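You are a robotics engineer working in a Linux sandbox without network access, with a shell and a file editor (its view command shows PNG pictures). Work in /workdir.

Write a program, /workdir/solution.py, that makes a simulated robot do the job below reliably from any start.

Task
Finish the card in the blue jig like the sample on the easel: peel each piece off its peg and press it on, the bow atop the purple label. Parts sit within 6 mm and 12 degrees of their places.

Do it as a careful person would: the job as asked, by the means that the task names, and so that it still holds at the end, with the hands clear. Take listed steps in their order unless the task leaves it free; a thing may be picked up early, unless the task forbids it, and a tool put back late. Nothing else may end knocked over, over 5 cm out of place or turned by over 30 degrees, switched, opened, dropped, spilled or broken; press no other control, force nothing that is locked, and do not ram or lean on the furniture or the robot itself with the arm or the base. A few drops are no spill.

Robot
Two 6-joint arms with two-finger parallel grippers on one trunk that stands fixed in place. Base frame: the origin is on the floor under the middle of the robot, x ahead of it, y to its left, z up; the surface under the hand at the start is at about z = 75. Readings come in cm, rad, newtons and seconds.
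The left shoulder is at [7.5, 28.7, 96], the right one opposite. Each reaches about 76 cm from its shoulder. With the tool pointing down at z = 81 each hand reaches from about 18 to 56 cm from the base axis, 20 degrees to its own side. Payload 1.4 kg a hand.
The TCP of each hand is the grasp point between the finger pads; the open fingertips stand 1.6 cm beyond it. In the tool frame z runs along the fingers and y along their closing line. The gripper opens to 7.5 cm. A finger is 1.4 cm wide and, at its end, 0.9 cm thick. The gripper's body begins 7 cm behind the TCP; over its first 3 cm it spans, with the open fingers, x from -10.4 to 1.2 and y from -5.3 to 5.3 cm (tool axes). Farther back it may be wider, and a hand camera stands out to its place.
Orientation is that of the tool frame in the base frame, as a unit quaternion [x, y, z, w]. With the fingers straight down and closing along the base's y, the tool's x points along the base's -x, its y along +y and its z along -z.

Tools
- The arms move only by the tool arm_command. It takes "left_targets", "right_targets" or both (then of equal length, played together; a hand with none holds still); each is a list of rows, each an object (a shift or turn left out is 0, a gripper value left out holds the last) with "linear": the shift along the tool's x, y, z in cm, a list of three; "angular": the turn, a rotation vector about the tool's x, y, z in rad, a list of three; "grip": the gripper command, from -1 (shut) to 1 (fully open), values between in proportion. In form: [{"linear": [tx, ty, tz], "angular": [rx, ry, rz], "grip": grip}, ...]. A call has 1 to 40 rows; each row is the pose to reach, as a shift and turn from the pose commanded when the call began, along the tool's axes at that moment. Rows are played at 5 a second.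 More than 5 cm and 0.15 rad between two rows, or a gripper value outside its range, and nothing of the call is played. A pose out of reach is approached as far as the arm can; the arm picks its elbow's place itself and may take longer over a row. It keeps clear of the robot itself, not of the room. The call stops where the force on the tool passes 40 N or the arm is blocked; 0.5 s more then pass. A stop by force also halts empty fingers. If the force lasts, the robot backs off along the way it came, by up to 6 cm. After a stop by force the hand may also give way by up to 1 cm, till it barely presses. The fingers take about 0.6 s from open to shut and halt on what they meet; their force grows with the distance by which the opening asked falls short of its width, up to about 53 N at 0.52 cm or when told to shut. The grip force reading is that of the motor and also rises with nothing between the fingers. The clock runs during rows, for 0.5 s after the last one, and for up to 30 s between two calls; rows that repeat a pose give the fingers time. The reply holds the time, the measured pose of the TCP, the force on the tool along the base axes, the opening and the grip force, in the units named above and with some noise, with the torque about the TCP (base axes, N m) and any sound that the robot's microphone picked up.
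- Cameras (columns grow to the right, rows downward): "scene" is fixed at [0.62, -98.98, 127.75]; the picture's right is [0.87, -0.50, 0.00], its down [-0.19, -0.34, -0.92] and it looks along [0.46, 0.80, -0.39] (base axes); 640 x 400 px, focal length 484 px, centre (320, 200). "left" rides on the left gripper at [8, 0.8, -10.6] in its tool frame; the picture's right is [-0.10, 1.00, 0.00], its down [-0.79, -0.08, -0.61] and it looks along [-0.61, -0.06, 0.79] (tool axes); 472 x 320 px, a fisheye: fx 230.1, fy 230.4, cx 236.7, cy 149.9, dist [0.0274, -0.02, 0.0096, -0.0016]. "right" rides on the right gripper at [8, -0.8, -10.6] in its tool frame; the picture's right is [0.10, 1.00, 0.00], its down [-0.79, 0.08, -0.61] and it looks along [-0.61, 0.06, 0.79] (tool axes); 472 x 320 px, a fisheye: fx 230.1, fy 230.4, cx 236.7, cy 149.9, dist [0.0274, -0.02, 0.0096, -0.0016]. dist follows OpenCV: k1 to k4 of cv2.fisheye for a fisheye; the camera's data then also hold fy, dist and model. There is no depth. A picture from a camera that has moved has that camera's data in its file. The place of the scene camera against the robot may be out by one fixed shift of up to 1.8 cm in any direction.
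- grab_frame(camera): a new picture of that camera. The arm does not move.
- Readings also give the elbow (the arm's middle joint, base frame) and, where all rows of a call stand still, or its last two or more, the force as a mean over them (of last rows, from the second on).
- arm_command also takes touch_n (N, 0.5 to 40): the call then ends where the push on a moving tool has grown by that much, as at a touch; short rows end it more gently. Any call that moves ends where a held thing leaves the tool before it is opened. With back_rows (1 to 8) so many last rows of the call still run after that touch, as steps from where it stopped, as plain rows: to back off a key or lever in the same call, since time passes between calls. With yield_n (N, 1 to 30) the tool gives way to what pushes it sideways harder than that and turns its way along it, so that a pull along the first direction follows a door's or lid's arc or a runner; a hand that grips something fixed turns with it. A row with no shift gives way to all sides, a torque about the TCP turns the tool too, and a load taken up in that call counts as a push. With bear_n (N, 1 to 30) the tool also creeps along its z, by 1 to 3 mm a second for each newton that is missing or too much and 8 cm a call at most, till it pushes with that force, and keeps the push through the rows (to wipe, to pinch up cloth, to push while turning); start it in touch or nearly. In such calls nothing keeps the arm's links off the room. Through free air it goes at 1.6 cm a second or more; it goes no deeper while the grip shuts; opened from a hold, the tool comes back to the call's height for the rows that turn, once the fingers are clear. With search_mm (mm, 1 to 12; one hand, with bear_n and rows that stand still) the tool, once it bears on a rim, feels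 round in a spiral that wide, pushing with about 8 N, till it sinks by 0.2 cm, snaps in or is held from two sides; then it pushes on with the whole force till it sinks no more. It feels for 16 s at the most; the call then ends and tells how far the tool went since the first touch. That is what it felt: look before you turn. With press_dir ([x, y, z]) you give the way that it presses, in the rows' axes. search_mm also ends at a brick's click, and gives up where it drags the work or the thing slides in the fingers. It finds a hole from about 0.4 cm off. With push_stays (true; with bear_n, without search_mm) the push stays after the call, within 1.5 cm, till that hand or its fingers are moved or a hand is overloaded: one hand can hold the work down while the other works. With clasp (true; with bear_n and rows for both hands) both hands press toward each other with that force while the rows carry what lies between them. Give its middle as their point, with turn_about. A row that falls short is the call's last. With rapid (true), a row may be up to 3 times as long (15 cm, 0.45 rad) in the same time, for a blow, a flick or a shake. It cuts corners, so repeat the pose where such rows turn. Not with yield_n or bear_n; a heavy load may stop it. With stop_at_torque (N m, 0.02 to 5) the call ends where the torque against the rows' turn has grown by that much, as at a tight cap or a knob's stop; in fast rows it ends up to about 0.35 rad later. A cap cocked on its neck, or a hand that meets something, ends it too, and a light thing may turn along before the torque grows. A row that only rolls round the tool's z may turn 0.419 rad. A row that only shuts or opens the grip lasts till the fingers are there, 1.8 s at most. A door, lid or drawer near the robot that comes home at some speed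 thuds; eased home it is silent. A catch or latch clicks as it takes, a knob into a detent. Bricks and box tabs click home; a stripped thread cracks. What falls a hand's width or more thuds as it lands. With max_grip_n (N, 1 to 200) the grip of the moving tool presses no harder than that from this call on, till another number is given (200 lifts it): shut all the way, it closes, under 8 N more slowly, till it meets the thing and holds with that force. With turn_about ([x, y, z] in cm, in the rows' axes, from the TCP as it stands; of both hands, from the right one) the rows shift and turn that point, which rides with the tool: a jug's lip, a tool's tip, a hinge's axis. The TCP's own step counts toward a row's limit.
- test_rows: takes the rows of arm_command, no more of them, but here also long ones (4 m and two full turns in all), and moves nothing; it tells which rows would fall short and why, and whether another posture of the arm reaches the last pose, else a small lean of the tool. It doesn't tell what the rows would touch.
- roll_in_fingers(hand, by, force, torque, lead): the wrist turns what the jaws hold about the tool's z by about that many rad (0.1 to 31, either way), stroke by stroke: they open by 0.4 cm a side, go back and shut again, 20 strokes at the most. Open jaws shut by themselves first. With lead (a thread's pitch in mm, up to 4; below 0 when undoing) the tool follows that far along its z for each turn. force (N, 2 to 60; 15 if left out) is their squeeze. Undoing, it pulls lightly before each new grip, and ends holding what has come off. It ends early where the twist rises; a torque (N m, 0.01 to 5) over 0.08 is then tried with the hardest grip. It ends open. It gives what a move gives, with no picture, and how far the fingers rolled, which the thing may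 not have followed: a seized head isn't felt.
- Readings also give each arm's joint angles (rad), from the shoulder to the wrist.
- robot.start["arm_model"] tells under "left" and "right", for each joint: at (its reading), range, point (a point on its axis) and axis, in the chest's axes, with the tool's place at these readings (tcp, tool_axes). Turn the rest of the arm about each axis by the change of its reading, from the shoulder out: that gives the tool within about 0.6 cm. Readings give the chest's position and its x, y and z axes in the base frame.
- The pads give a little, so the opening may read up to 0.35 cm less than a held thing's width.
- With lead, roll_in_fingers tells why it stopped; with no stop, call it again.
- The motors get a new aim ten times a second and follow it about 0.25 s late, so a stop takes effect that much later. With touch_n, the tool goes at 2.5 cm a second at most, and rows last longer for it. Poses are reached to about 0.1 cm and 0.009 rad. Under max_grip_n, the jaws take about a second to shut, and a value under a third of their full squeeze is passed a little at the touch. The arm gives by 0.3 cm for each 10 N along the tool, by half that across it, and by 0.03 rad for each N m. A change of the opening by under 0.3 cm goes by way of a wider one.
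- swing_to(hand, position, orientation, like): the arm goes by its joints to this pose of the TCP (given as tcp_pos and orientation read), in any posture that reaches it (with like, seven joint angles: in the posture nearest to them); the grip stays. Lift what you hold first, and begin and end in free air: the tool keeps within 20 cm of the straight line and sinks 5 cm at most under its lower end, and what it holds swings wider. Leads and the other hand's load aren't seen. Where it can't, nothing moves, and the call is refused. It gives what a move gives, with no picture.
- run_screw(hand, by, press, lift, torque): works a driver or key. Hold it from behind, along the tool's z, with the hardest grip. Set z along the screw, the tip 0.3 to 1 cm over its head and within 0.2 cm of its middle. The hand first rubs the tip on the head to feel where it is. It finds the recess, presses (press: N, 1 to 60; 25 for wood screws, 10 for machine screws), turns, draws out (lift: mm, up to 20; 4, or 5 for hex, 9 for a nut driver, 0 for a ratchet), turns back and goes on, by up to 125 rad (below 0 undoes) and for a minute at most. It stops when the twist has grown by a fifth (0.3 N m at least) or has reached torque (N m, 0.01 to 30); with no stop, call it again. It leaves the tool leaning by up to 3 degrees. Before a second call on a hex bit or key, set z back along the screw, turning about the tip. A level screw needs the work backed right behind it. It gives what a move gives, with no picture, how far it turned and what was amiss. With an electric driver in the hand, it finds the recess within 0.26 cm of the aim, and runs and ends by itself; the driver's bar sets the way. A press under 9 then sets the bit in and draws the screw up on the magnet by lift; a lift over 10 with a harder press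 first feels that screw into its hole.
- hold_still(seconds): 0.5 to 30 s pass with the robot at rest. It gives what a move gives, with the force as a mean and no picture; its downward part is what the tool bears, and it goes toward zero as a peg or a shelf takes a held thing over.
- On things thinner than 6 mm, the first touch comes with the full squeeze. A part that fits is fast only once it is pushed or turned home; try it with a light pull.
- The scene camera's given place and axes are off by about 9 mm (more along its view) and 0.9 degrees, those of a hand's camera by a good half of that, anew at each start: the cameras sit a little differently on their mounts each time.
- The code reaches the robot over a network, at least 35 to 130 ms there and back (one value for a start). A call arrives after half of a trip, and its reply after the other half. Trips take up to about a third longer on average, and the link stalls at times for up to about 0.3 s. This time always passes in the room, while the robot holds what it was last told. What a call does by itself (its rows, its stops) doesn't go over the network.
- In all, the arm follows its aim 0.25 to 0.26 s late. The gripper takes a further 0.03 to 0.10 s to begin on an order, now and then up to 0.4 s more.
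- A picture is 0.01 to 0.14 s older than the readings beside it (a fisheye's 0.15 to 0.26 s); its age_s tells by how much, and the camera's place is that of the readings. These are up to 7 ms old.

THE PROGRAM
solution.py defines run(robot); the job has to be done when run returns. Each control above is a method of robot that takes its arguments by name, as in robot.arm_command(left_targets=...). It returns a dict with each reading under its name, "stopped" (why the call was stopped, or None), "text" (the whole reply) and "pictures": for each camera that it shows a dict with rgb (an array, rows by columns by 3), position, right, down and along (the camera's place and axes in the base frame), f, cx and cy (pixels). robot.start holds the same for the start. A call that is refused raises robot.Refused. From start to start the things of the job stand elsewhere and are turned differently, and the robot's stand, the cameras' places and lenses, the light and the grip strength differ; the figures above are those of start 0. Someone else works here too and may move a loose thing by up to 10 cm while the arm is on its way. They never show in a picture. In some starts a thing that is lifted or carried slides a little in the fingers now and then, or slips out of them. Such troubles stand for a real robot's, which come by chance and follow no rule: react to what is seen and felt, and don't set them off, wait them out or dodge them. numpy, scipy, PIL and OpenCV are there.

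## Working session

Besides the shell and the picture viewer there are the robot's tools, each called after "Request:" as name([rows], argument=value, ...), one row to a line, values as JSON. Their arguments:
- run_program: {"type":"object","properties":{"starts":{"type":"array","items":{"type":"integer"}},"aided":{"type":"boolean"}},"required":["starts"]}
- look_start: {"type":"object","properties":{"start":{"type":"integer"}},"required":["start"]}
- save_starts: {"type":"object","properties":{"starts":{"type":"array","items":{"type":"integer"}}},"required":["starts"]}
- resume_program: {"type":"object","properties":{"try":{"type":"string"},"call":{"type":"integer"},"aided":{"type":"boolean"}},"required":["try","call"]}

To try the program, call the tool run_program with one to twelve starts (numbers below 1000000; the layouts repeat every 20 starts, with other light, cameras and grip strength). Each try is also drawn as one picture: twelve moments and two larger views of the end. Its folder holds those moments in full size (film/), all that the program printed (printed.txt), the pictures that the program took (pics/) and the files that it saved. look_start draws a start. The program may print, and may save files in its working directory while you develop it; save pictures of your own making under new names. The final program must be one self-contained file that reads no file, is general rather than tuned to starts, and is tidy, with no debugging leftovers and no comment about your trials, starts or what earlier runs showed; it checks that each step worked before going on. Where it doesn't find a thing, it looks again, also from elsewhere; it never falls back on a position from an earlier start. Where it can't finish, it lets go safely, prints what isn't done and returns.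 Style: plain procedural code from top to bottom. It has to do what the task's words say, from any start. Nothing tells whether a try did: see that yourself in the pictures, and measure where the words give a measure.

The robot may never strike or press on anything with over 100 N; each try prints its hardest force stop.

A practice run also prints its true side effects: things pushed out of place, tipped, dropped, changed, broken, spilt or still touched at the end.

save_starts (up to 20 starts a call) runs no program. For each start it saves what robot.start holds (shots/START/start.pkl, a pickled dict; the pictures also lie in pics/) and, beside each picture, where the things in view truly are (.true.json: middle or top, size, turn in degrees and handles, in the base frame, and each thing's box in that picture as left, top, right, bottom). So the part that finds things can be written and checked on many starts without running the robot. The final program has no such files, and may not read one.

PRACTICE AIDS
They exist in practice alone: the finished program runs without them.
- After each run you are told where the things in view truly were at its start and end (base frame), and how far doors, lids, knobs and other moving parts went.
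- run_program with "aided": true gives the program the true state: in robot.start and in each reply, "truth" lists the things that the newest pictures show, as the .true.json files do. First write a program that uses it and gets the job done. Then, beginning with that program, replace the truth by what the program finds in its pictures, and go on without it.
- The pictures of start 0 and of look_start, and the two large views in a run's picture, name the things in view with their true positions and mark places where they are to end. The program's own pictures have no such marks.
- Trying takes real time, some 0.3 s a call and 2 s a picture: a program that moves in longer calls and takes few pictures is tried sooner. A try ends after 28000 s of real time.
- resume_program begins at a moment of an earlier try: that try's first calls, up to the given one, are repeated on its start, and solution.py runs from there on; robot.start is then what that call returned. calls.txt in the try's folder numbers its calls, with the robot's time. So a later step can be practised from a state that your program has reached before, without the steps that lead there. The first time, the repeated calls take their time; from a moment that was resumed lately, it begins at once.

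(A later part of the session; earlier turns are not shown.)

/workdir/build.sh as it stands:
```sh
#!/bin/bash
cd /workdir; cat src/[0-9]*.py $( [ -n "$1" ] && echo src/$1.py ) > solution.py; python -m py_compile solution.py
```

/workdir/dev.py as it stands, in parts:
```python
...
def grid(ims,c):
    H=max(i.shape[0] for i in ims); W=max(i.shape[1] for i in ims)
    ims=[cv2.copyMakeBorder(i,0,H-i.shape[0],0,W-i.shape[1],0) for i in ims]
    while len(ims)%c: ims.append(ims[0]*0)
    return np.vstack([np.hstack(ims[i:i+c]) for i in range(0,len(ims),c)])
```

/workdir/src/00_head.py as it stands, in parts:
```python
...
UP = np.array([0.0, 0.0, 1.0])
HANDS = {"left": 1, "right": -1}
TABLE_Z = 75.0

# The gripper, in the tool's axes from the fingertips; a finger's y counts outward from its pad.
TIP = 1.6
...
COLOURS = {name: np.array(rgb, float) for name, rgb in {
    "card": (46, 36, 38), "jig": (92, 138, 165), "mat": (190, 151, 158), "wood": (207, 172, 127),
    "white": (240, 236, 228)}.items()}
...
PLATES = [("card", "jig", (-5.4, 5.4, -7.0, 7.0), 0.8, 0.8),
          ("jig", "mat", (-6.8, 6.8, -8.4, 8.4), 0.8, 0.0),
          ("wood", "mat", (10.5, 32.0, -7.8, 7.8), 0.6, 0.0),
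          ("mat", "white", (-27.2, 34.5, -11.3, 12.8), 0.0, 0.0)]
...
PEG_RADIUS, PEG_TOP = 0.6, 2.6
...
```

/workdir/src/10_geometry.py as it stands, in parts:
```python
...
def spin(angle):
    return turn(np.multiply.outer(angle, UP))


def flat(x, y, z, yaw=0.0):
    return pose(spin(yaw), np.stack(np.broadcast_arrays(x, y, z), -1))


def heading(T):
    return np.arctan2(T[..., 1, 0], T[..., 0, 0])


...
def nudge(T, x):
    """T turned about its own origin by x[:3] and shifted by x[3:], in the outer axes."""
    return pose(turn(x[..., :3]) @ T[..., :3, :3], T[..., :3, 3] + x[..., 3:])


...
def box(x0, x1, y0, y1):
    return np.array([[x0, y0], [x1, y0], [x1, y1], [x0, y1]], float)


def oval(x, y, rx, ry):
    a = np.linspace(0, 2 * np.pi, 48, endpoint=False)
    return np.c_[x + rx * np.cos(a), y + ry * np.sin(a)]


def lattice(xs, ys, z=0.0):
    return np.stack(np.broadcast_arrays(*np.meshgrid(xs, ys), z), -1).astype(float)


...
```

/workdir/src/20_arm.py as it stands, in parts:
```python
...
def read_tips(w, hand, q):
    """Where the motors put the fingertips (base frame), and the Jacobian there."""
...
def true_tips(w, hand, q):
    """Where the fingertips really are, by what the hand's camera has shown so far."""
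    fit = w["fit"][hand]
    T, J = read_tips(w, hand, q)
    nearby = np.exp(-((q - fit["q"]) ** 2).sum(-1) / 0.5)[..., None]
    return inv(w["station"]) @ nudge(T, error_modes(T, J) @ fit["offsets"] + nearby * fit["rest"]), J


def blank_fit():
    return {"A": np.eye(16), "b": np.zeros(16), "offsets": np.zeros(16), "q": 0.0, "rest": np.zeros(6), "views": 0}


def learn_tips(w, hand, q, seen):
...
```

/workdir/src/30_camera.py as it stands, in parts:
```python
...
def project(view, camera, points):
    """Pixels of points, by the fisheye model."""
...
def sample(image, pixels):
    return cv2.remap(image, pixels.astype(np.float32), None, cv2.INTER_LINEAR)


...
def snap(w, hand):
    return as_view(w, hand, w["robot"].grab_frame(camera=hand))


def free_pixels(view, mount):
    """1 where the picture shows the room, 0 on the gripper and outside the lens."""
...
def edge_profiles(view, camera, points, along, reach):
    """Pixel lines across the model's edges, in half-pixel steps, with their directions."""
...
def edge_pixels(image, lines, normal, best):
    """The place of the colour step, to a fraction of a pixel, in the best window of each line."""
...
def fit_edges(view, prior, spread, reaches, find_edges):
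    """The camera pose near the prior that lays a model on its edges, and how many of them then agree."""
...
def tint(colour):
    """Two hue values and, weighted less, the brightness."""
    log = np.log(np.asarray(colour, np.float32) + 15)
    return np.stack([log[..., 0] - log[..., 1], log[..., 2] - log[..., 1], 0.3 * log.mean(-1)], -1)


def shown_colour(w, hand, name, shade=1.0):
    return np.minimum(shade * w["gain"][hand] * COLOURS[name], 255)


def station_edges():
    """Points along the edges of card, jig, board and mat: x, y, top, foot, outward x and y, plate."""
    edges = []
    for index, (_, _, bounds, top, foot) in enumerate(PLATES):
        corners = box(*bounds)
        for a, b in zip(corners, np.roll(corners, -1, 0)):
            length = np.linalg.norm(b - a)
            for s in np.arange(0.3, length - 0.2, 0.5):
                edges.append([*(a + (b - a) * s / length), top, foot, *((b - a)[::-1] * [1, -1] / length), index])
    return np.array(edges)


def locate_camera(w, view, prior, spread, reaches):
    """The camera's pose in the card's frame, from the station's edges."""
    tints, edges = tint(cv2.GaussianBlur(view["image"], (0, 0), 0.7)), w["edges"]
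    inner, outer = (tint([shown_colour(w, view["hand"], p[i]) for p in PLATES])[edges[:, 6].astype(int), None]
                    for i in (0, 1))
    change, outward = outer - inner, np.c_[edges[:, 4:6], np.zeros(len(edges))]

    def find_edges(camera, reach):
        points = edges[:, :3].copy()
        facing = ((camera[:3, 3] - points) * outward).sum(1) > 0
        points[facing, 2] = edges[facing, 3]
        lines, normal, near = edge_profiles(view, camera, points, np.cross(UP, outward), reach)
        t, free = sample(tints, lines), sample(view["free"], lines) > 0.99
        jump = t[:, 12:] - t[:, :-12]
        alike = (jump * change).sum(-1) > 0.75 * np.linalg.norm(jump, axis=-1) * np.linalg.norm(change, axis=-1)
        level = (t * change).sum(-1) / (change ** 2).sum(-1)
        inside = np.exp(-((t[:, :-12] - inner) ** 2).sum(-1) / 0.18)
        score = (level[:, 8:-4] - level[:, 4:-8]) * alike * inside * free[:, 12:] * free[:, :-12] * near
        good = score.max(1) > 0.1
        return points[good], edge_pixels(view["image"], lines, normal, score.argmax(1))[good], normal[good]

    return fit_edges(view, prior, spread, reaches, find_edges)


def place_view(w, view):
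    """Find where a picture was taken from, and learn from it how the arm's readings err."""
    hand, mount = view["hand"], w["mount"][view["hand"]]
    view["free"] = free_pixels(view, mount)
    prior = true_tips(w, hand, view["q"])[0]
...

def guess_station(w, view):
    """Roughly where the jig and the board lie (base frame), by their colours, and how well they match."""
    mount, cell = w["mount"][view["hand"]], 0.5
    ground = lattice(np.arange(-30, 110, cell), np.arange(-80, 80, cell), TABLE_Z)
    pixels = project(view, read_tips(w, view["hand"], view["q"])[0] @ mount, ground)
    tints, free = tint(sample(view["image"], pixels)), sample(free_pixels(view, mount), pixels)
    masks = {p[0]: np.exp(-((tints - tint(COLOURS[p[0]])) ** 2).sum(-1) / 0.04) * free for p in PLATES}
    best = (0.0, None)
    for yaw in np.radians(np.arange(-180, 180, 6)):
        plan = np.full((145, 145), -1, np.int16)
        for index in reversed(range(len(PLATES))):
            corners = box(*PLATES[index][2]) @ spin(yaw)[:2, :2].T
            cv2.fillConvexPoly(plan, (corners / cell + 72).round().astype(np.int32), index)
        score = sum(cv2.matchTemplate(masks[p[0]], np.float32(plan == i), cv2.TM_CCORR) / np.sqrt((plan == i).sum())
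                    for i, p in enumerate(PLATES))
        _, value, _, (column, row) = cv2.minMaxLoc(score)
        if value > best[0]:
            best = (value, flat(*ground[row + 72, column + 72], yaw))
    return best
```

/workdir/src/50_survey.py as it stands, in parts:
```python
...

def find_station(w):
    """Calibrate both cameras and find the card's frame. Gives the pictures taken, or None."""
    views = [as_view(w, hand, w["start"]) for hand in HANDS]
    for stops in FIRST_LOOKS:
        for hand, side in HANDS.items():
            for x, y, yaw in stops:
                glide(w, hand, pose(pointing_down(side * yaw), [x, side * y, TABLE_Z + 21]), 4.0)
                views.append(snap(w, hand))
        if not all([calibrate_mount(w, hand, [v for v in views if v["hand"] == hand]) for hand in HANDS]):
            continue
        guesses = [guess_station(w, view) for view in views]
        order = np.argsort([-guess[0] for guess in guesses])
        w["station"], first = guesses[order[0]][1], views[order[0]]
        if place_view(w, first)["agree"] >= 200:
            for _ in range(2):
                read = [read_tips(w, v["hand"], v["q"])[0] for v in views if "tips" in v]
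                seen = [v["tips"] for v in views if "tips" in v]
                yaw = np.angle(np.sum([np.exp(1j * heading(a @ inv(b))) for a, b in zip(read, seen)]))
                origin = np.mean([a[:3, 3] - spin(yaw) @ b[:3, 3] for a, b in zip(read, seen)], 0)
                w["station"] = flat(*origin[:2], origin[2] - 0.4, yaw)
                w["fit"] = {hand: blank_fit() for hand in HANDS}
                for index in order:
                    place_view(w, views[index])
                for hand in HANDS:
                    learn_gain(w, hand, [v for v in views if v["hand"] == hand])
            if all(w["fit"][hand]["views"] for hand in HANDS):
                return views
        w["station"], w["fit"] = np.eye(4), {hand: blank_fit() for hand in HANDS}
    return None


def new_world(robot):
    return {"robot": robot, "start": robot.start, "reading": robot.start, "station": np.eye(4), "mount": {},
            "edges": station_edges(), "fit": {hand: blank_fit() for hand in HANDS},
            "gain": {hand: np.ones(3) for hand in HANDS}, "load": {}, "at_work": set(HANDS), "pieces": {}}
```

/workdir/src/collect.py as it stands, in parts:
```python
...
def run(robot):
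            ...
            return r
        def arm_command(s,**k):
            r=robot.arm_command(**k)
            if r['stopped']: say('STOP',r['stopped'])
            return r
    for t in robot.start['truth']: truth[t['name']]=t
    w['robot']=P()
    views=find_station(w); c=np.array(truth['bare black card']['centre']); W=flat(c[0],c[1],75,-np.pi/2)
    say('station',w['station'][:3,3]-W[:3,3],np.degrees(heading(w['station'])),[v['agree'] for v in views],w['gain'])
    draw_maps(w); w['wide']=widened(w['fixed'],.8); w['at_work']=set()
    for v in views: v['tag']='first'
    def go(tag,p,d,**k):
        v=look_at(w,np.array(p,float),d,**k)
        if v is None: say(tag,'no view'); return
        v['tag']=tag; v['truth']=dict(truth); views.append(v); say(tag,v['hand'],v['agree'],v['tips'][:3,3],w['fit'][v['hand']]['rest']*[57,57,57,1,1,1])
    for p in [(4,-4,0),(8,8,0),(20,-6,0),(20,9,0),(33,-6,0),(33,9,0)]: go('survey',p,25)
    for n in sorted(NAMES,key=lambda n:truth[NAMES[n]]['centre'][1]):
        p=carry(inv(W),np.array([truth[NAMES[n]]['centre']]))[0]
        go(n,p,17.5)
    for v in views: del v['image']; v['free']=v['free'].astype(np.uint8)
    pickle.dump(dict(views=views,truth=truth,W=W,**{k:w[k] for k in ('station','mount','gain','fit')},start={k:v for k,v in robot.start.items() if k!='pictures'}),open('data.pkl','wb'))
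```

Request:
run_program(starts=[17,16], aided=true)

```text
start 17: the program ran to its end; ended at 77 s after 40 calls; force stops 0; side effects: none; picture: runs/014_start17/film.png
truly, at the start (base frame, cm): moon sticker middle [38.8, -12.0, 75.2], turned 23.0 degrees; round label sticker middle [17.4, -16.8, 75.6], turned -122.0 degrees; pumpkin sticker middle [24.3, 2.5, 75.6], turned -121.0 degrees; bat sticker middle [38.0, -3.4, 75.2], turned 40.0 degrees; banner sticker middle [36.0, -24.4, 75.2], turned -93.0 degrees; ribbon bow middle [16.1, -5.8, 75.4], turned 131.0 degrees; bare black card middle [26.5, 11.0, 75.7], turned -90.0 degrees; glue stick cap middle [45.0, 9.5, 82.8], turned 90.0 degrees; glue stick middle [45.0, 9.5, 79.0], turned 90.0 degrees; sample easel middle [24.9, 25.8, 82.5], turned -86.0 degrees; punch lever middle [52.8, -8.5, 80.4], turned to -0.0 degrees (shut 0.0, open 17.0); tablet middle [56.5, -37.4, 75.8], turned 90.0 degrees; circle punch middle [53.0, -8.5, 77.3], turned 90.0 degrees; purple card strip middle [57.0, 0.5, 75.0], turned 93.0 degrees; burnisher middle [63.0, -22.1, 75.2], turned 90.0 degrees
truly, at the end (base frame, cm): moon sticker middle [38.8, -12.0, 75.2], turned 23.0 degrees; round label sticker middle [17.4, -16.8, 75.6], turned -122.0 degrees; pumpkin sticker middle [24.3, 2.5, 75.6], turned -121.0 degrees; bat sticker middle [38.0, -3.4, 75.2], turned 40.0 degrees; banner sticker middle [36.0, -24.4, 75.2], turned -93.0 degrees; ribbon bow middle [16.1, -5.8, 75.4], turned 131.0 degrees; bare black card middle [26.5, 11.0, 75.7], turned -90.0 degrees; sample easel middle [24.9, 25.8, 82.5], turned -86.0 degrees; glue stick cap middle [45.0, 9.5, 82.8], turned 90.0 degrees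; glue stick middle [45.0, 9.5, 79.0], turned 90.0 degrees; circle punch middle [53.0, -8.5, 77.3], turned 90.0 degrees; punch lever middle [52.8, -8.5, 80.4], turned to -0.0 degrees (shut 0.0, open 17.0); purple card strip middle [57.0, 0.5, 75.0], turned 93.0 degrees; tablet power key middle [53.0, -23.7, 75.8], slid to -0.0 (shut 0.0, open 0.2); press crank middle [71.0, 30.9, 88.2], turned to 0.0 degrees (shut 0.0, open 1440.0); craft button middle [66.5, -2.5, 75.1], turned 90.0 degrees
truly, parts that move: punch lever turns from 0 (shut) to 17 (open) degrees: -0 at the start, -0 to -0 on the way, -0 at the end; steel roller turns from -10 (shut) to 1100 (open) degrees: 0 at the start, 0 to 0 on the way, 0 at the end; press crank turns from 0 (shut) to 1440 (open) degrees: 0 at the start, 0 to 0 on the way, 0 at the end; tablet power key slides from 0 (shut) to 2 (open) mm: -0 at the start, -0 to -0 on the way, -0 at the end

start 16: the program ran to its end; ended at 93 s after 38 calls; force stops 0; side effects: none; picture: runs/014_start16/film.png
truly, at the start (base frame, cm): moon sticker middle [60.3, -7.5, 75.2], turned 83.0 degrees; round label sticker middle [42.5, 4.8, 75.8], turned -137.0 degrees; pumpkin sticker middle [53.1, 11.3, 76.0], turned -9.0 degrees; bat sticker middle [38.3, -19.8, 75.2], turned -6.0 degrees; banner sticker middle [53.8, -16.1, 75.8], turned -167.0 degrees; ribbon bow middle [35.6, -6.7, 75.4], turned 70.0 degrees; bare black card middle [46.5, 16.0, 75.7], turned -90.0 degrees; sample easel middle [44.7, 35.7, 82.5], turned -105.0 degrees; glue stick cap middle [65.0, 14.5, 82.8], turned 90.0 degrees; glue stick middle [65.0, 14.5, 79.0], turned 90.0 degrees
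truly, at the end (base frame, cm): moon sticker middle [60.3, -7.5, 75.2], turned 83.0 degrees; round label sticker middle [42.5, 4.8, 75.8], turned -137.0 degrees; pumpkin sticker middle [53.1, 11.3, 76.0], turned -9.0 degrees; bat sticker middle [38.3, -19.8, 75.2], turned -6.0 degrees; banner sticker middle [53.8, -16.1, 75.8], turned -167.0 degrees; ribbon bow middle [35.6, -6.7, 75.4], turned 70.0 degrees; bare black card middle [46.5, 16.0, 75.7], turned -90.0 degrees; glue stick cap middle [65.0, 14.5, 82.8], turned 90.0 degrees; glue stick middle [65.0, 14.5, 79.0], turned 90.0 degrees; circle punch middle [73.0, -3.5, 77.3], turned 90.0 degrees; punch lever middle [72.8, -3.5, 80.4], turned to -0.0 degrees (shut 0.0, open 17.0); purple card strip middle [77.0, 5.5, 75.0], turned 93.0 degrees; sample easel middle [44.7, 35.7, 82.5], turned -105.0 degrees; tablet power key middle [73.0, -18.7, 75.8], slid to -0.0 (shut 0.0, open 0.2); button dish middle [85.5, -6.0, 76.2], turned 90.0 degrees; burnisher middle [83.0, -17.1, 75.2], turned 90.0 degrees
truly, parts that move: punch lever turns from 0 (shut) to 17 (open) degrees: -0 at the start, -0 to -0 on the way, -0 at the end; tablet power key slides from 0 (shut) to 2 (open) mm: -0 at the start, -0 to -0 on the way, -0 at the end
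```

```bash
cd /workdir && cat runs/014_start17/log.txt runs/014_start16/log.txt && cat > /tmp/a.py <<'E'
import sys; sys.path.insert(0,'/workdir')
import pickle,dev,numpy as np
ims=[]
for s in (17,16):
    D=pickle.load(open(f'runs/014_start{s}/data.pkl','rb'))
    ims+=[v['rgb'][:215] for v in D['views'][6:]]
dev.wr('v/a.png',dev.grid(ims,4))
E
python /tmp/a.py
```

```text
station [1.12 0.44 0.07] -94.5873576463984 [431, 370, 378, 417, 414, 339] {'left': array([1.02, 0.96, 0.92]), 'right': array([0.64, 0.65, 0.65])}
survey left 236 [ 8.91 -5.21 11.38] [ 0.8  -0.16  0.05  0.04  0.12 -0.16]
survey left 294 [10.58  7.49 12.03] [ 0.25 -0.2  -0.16 -0.13  0.16 -0.08]
survey left 149 [21.27 -7.66 12.24] [ 0.57 -0.19 -0.29 -0.01  0.24 -0.33]
survey left 451 [20.6   3.25 10.95] [ 0.27 -0.36 -0.29 -0.24  0.14 -0.21]
survey right 120 [28.08 -4.11 10.59] [ 0.02 -0.39 -0.18  0.1   0.07 -0.09]
survey right 261 [30.05  9.76 10.81] [-0.07  0.14 -0.15 -0.05 -0.12  0.  ]
banner right 157 [30.75  9.94  3.7 ] [-0.13  0.67 -0.12 -0.02 -0.14 -0.06]
label right 141 [24.85 -5.39  4.04] [-0.09 -0.05  0.21  0.21 -0.11  0.05]
moon right 126 [19.9  11.81  3.06] [-0.74  1.04  0.16  0.18 -0.18 -0.47]
bow right 195 [13.74 -6.08  2.22] [-0.36  0.3  -0.11  0.32 -0.33 -0.38]
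bat right 187 [12.12 13.73  4.85] [-0.35  0.48  0.01  0.21 -0.61  0.11]
pumpkin right 232 [ 5.17 -1.25  4.62] [-1.03 -0.13  0.27  0.12 -0.3  -0.22]
station [ 0.14 -0.75 -0.16] -90.98776877248312 [376, 504, 381, 349, 418, 364] {'left': array([1.5 , 1.45, 1.43]), 'right': array([0.96, 0.93, 0.92])}
survey left 366 [ 5.56 -3.75 11.76] [ 0.18  0.15 -0.1   0.06 -0.07  0.07]
survey left 365 [10.67  3.55 10.86] [ 0.19 -0.06 -0.21 -0.1   0.05 -0.03]
survey left 302 [16.28 -4.12 10.76] [ 0.38 -0.3  -0.38 -0.05  0.09 -0.07]
survey right 359 [18.71  3.97 11.23] [-0.16 -0.09  0.03 -0.07 -0.06 -0.05]
survey right 317 [30.59 -9.19 12.27] [ 0.08 -0.21  0.1  -0.02  0.03 -0.04]
survey right 152 [29.41  5.61 10.84] [-0.21  0.1   0.07 -0.08  0.06  0.04]
bat right 173 [ 33.77 -12.02   5.15] [ 0.11 -0.47 -0.29  0.03  0.01  0.15]
banner right 133 [28.09  3.87  3.95] [-0.19 -0.08  0.12 -0.17  0.02  0.13]
moon right 78 [22.9  12.62  5.32] [ 0.72 -1.27  1.28 -0.04  0.13 -0.09]
bow right 36 [ 17.64 -14.52   5.16] [ 1.92  1.44 -0.03 -0.89  0.44  0.11]
label right 261 [10.66 -6.88  4.78] [-0.59 -0.32 -0.39  0.49 -0.43 -0.06]
pumpkin left 227 [8.26 3.01 4.54] [-0.1   0.07  0.04  0.15  0.05  0.12]
```

View /workdir/v/a.png

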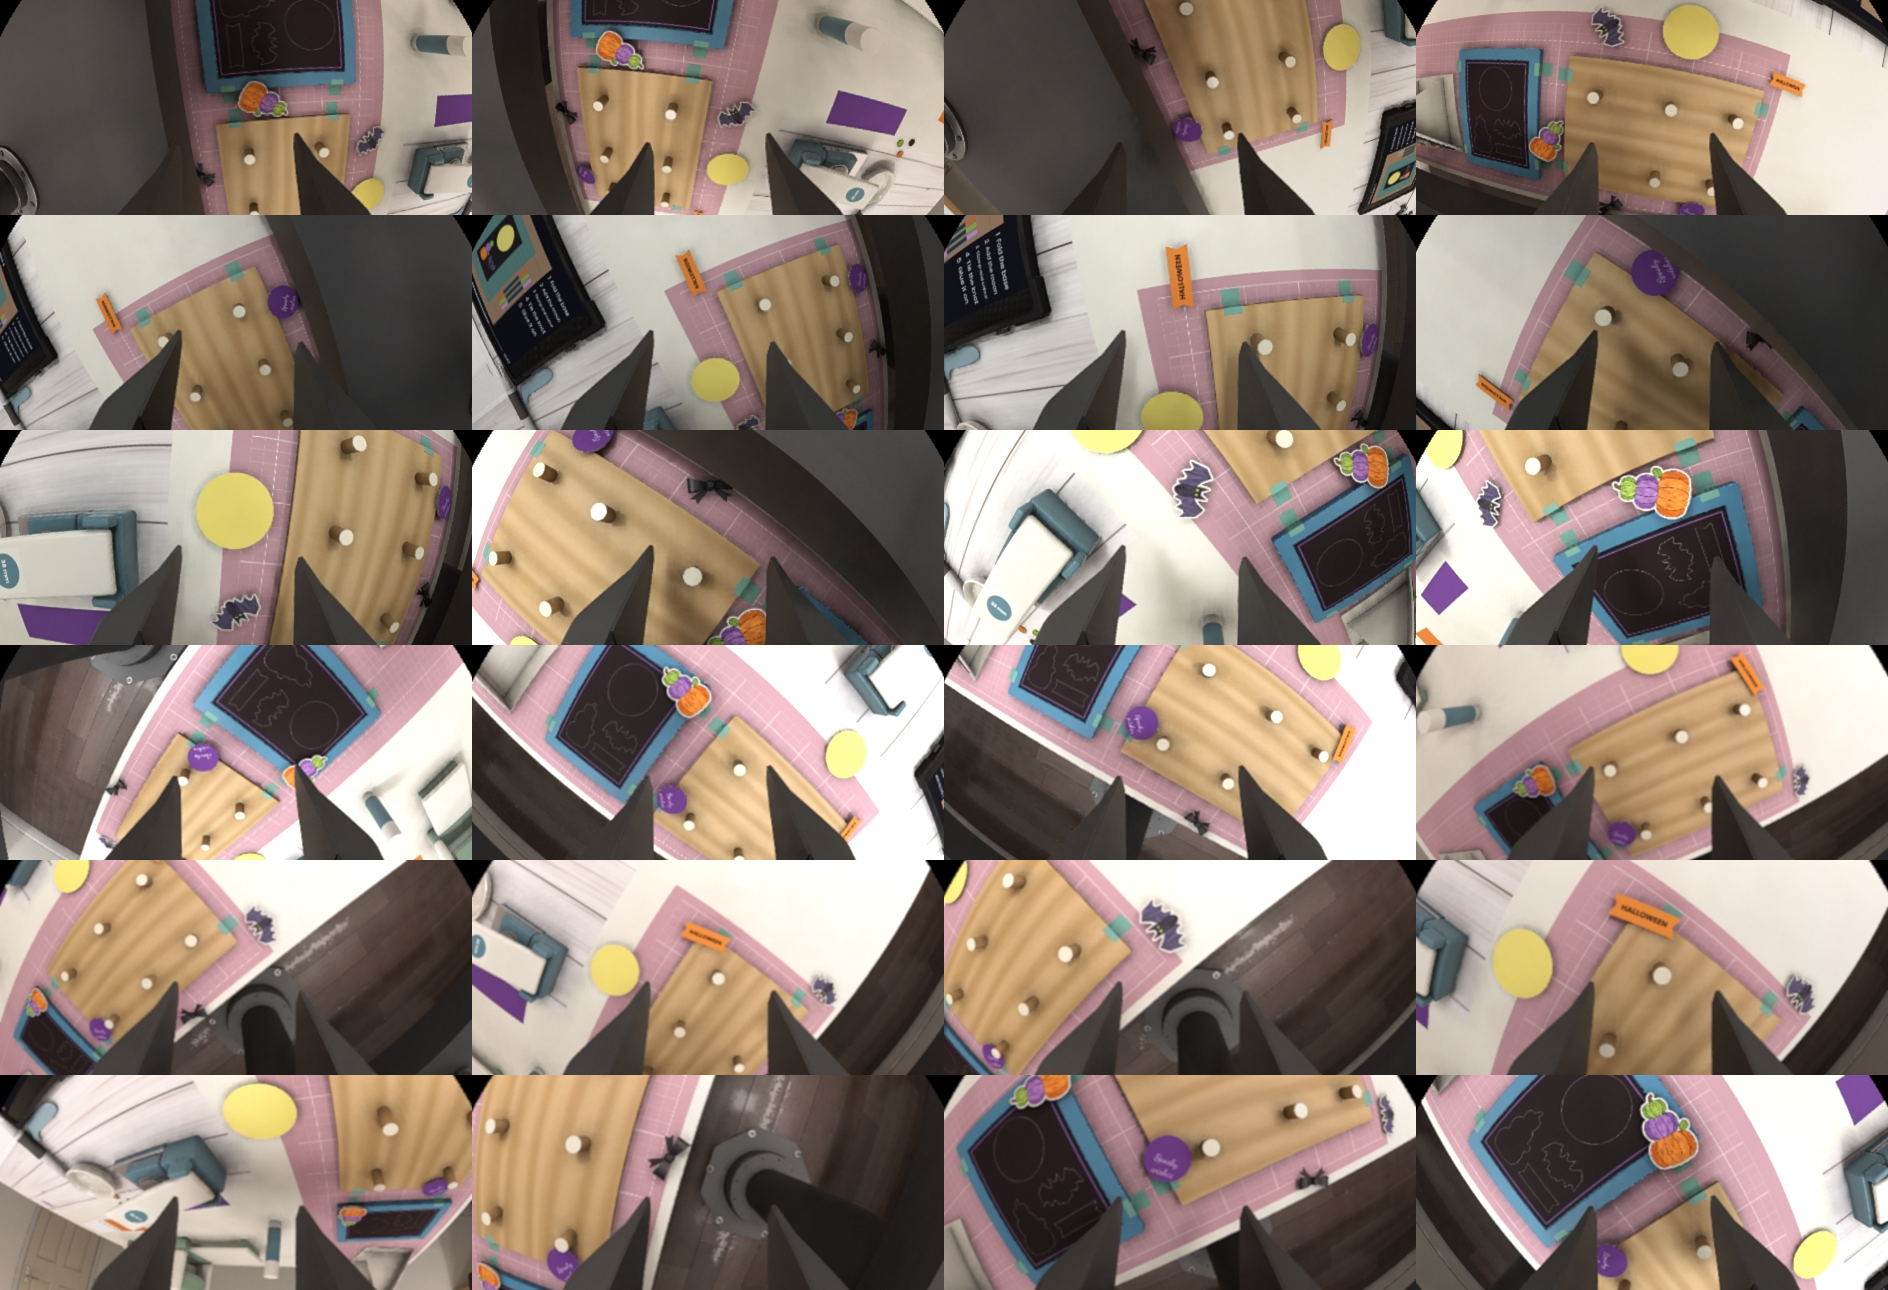

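```bash
cd /workdir && python - <<'E'
s=open('src/50_survey.py').read()
a=s.index('            for _ in range(2):'); b=s.index('            if all(w["fit"]')
s=s[:a]+'''            for _ in range(2):
                w["station"] = fitted_station(w, [v for v in views if v.get("agree", 0) >= 100])
                w["fit"] = {hand: blank_fit() for hand in HANDS}
                for index in order:
                    place_view(w, views[index])
'''+s[b:]
s=s.replace('def find_station(w):','''def fitted_station(w, views):
    """The card's frame in the base frame, such that the fingertips were where the motors read them."""
    read = np.array([read_tips(w, v["hand"], v["q"])[0][:3, 3] for v in views])
    seen = np.array([v["tips"][:3, 3] for v in views])
    a, b = ((p - p.mean(0)) @ [1, 1j, 0] for p in (read, seen))
    yaw = np.angle((a * b.conj()).sum() + np.exp(1j * heading(w["station"])))
    return flat(*(read.mean(0) - spin(yaw) @ seen.mean(0) - SAG * UP), yaw)


def find_station(w):''')
s=s.replace('''            "gain": {hand: np.ones(3) for hand in HANDS}, "load"''','''            "load"''')
open('src/50_survey.py','w').write(s)
s=open('src/00_head.py').read()
s=s.replace('TABLE_Z = 75.0\n','TABLE_Z = 75.0\nSAG = 0.4\n')
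open('src/00_head.py','w').write(s)
s=open('src/30_camera.py').read()
a=s.index('def shown_colour'); b=s.index('def guess_station')
s=s[:a]+'''def station_edges():
    """Points along the edges of plates and peg tops: x, y, top, foot, outward x and y, colours in and out."""
    edges = []
    for inner, outer, bounds, top, foot in PLATES:
        corners = box(*bounds)
        for a, b in zip(corners, np.roll(corners, -1, 0)):
            length = np.linalg.norm(b - a)
            edges += [[*(a + (b - a) * s / length), top, foot, *((b - a)[::-1] * [1, -1] / length),
                       *COLOURS[inner], *COLOURS[outer]] for s in np.arange(0.3, length - 0.2, 0.5)]
    edges += [[*(peg + PEG_RADIUS * out), PEG_TOP, PEG_TOP, *out, *COLOURS["white"], *COLOURS["wood"]]
              for peg in PEGS for out in oval(0, 0, 1, 1)[::4]]
    return np.array(edges)


def locate_camera(w, view, prior, spread, reaches):
    """The camera's pose in the card's frame, from the station's edges."""
    tints, edges = tint(cv2.GaussianBlur(view["image"], (0, 0), 0.7)), w["edges"]
    inner, outer = (tint(np.minimum(view["gain"] * edges[:, None, i:i + 3], 255)) for i in (6, 9))
    change, outward = outer - inner, np.c_[edges[:, 4:6], np.zeros(len(edges))]

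    def find_edges(camera, reach):
        points = edges[:, :3].copy()
        facing = ((camera[:3, 3] - points) * outward).sum(1) > 0
        points[facing, 2] = edges[facing, 3]
        lines, normal, near = edge_profiles(view, camera, points, np.cross(UP, outward), reach)
        t, free = sample(tints, lines), sample(view["free"], lines) > 0.99
        jump = t[:, 12:] - t[:, :-12]
        alike = (jump * change).sum(-1) > 0.75 * np.linalg.norm(jump, axis=-1) * np.linalg.norm(change, axis=-1)
        level = (t * change).sum(-1) / ((change ** 2).sum(-1) + 1e-4)
        inside = np.exp(-((t[:, :-12] - inner) ** 2).sum(-1) / 0.18)
        score = (level[:, 8:-4] - level[:, 4:-8]) * alike * inside * free[:, 12:] * free[:, :-12] * near
        good = score.max(1) > 0.1
        return points[good], edge_pixels(view["image"], lines, normal, score.argmax(1))[good], normal[good]

    return fit_edges(view, prior, spread, reaches, find_edges)


def picture_gain(view, camera):
    """Brightness and colour cast of a picture, from the jig, the board and the mat."""
    points = lattice(np.arange(-12, 34.5, 0.4), np.arange(-11, 12.5, 0.4), 0.5)
    pixels = project(view, camera, points)
    colours, open_ = sample(view["image"], pixels), sample(view["free"], pixels) > 0.99
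    ratios = [np.ones((20, 3))]
    for name, _, (x0, x1, y0, y1), _, _ in PLATES[1:]:
        within = (x0 < points[..., 0]) & (points[..., 0] < x1) & (y0 < points[..., 1]) & (points[..., 1] < y1)
        alike = np.linalg.norm((tint(colours) - tint(COLOURS[name]))[..., :2], axis=-1) < 0.15
        ratios.append(colours[open_ & within & alike] / COLOURS[name])
    ratios = np.concatenate(ratios)
    return np.median(ratios / ratios.mean(1)[:, None], 0) * np.percentile(ratios.mean(1), 60)


def place_view(w, view):
    """Find where a picture was taken from, and learn from it how the arm's readings err."""
    hand, mount = view["hand"], w["mount"][view["hand"]]
    prior = true_tips(w, hand, view["q"])[0]
    view["free"] = free_pixels(view, mount)
    view["gain"] = picture_gain(view, prior @ mount)
    if w["fit"][hand]["views"]:
        camera, view["agree"] = locate_camera(w, view, prior @ mount, (0.012, 0.2), (12, 7, 4, 3))
    else:
        guesses = [nudge(prior, np.array([a, b, 0, 0, 0, 0])) for a in (-0.06, 0, 0.06) for b in (-0.06, 0, 0.06)]
        camera, view["agree"] = max((locate_camera(w, view, g @ mount, (0.05, 1.0), (24, 16, 10, 6, 4, 3))
                                     for g in guesses), key=lambda found: found[1])
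    if view["agree"] >= (25 if w["fit"][hand]["views"] else 100):
        learn_tips(w, hand, view["q"], camera @ inv(mount))
    view["tips"] = true_tips(w, hand, view["q"])[0]
    view["camera"] = view["tips"] @ mount
    return view


def look(w, hand):
    return place_view(w, snap(w, hand))


'''+s[b:]
open('src/30_camera.py','w').write(s)
s=open('src/collect.py').read()
s=s.replace(",w['gain'])",")").replace("'gain','fit'","'fit'").replace("v['agree'],v['tips']","v['agree'],v['gain'],v['tips']")
open('src/collect.py','w').write(s)
E
./build.sh collect
```

```text
(no output)
```

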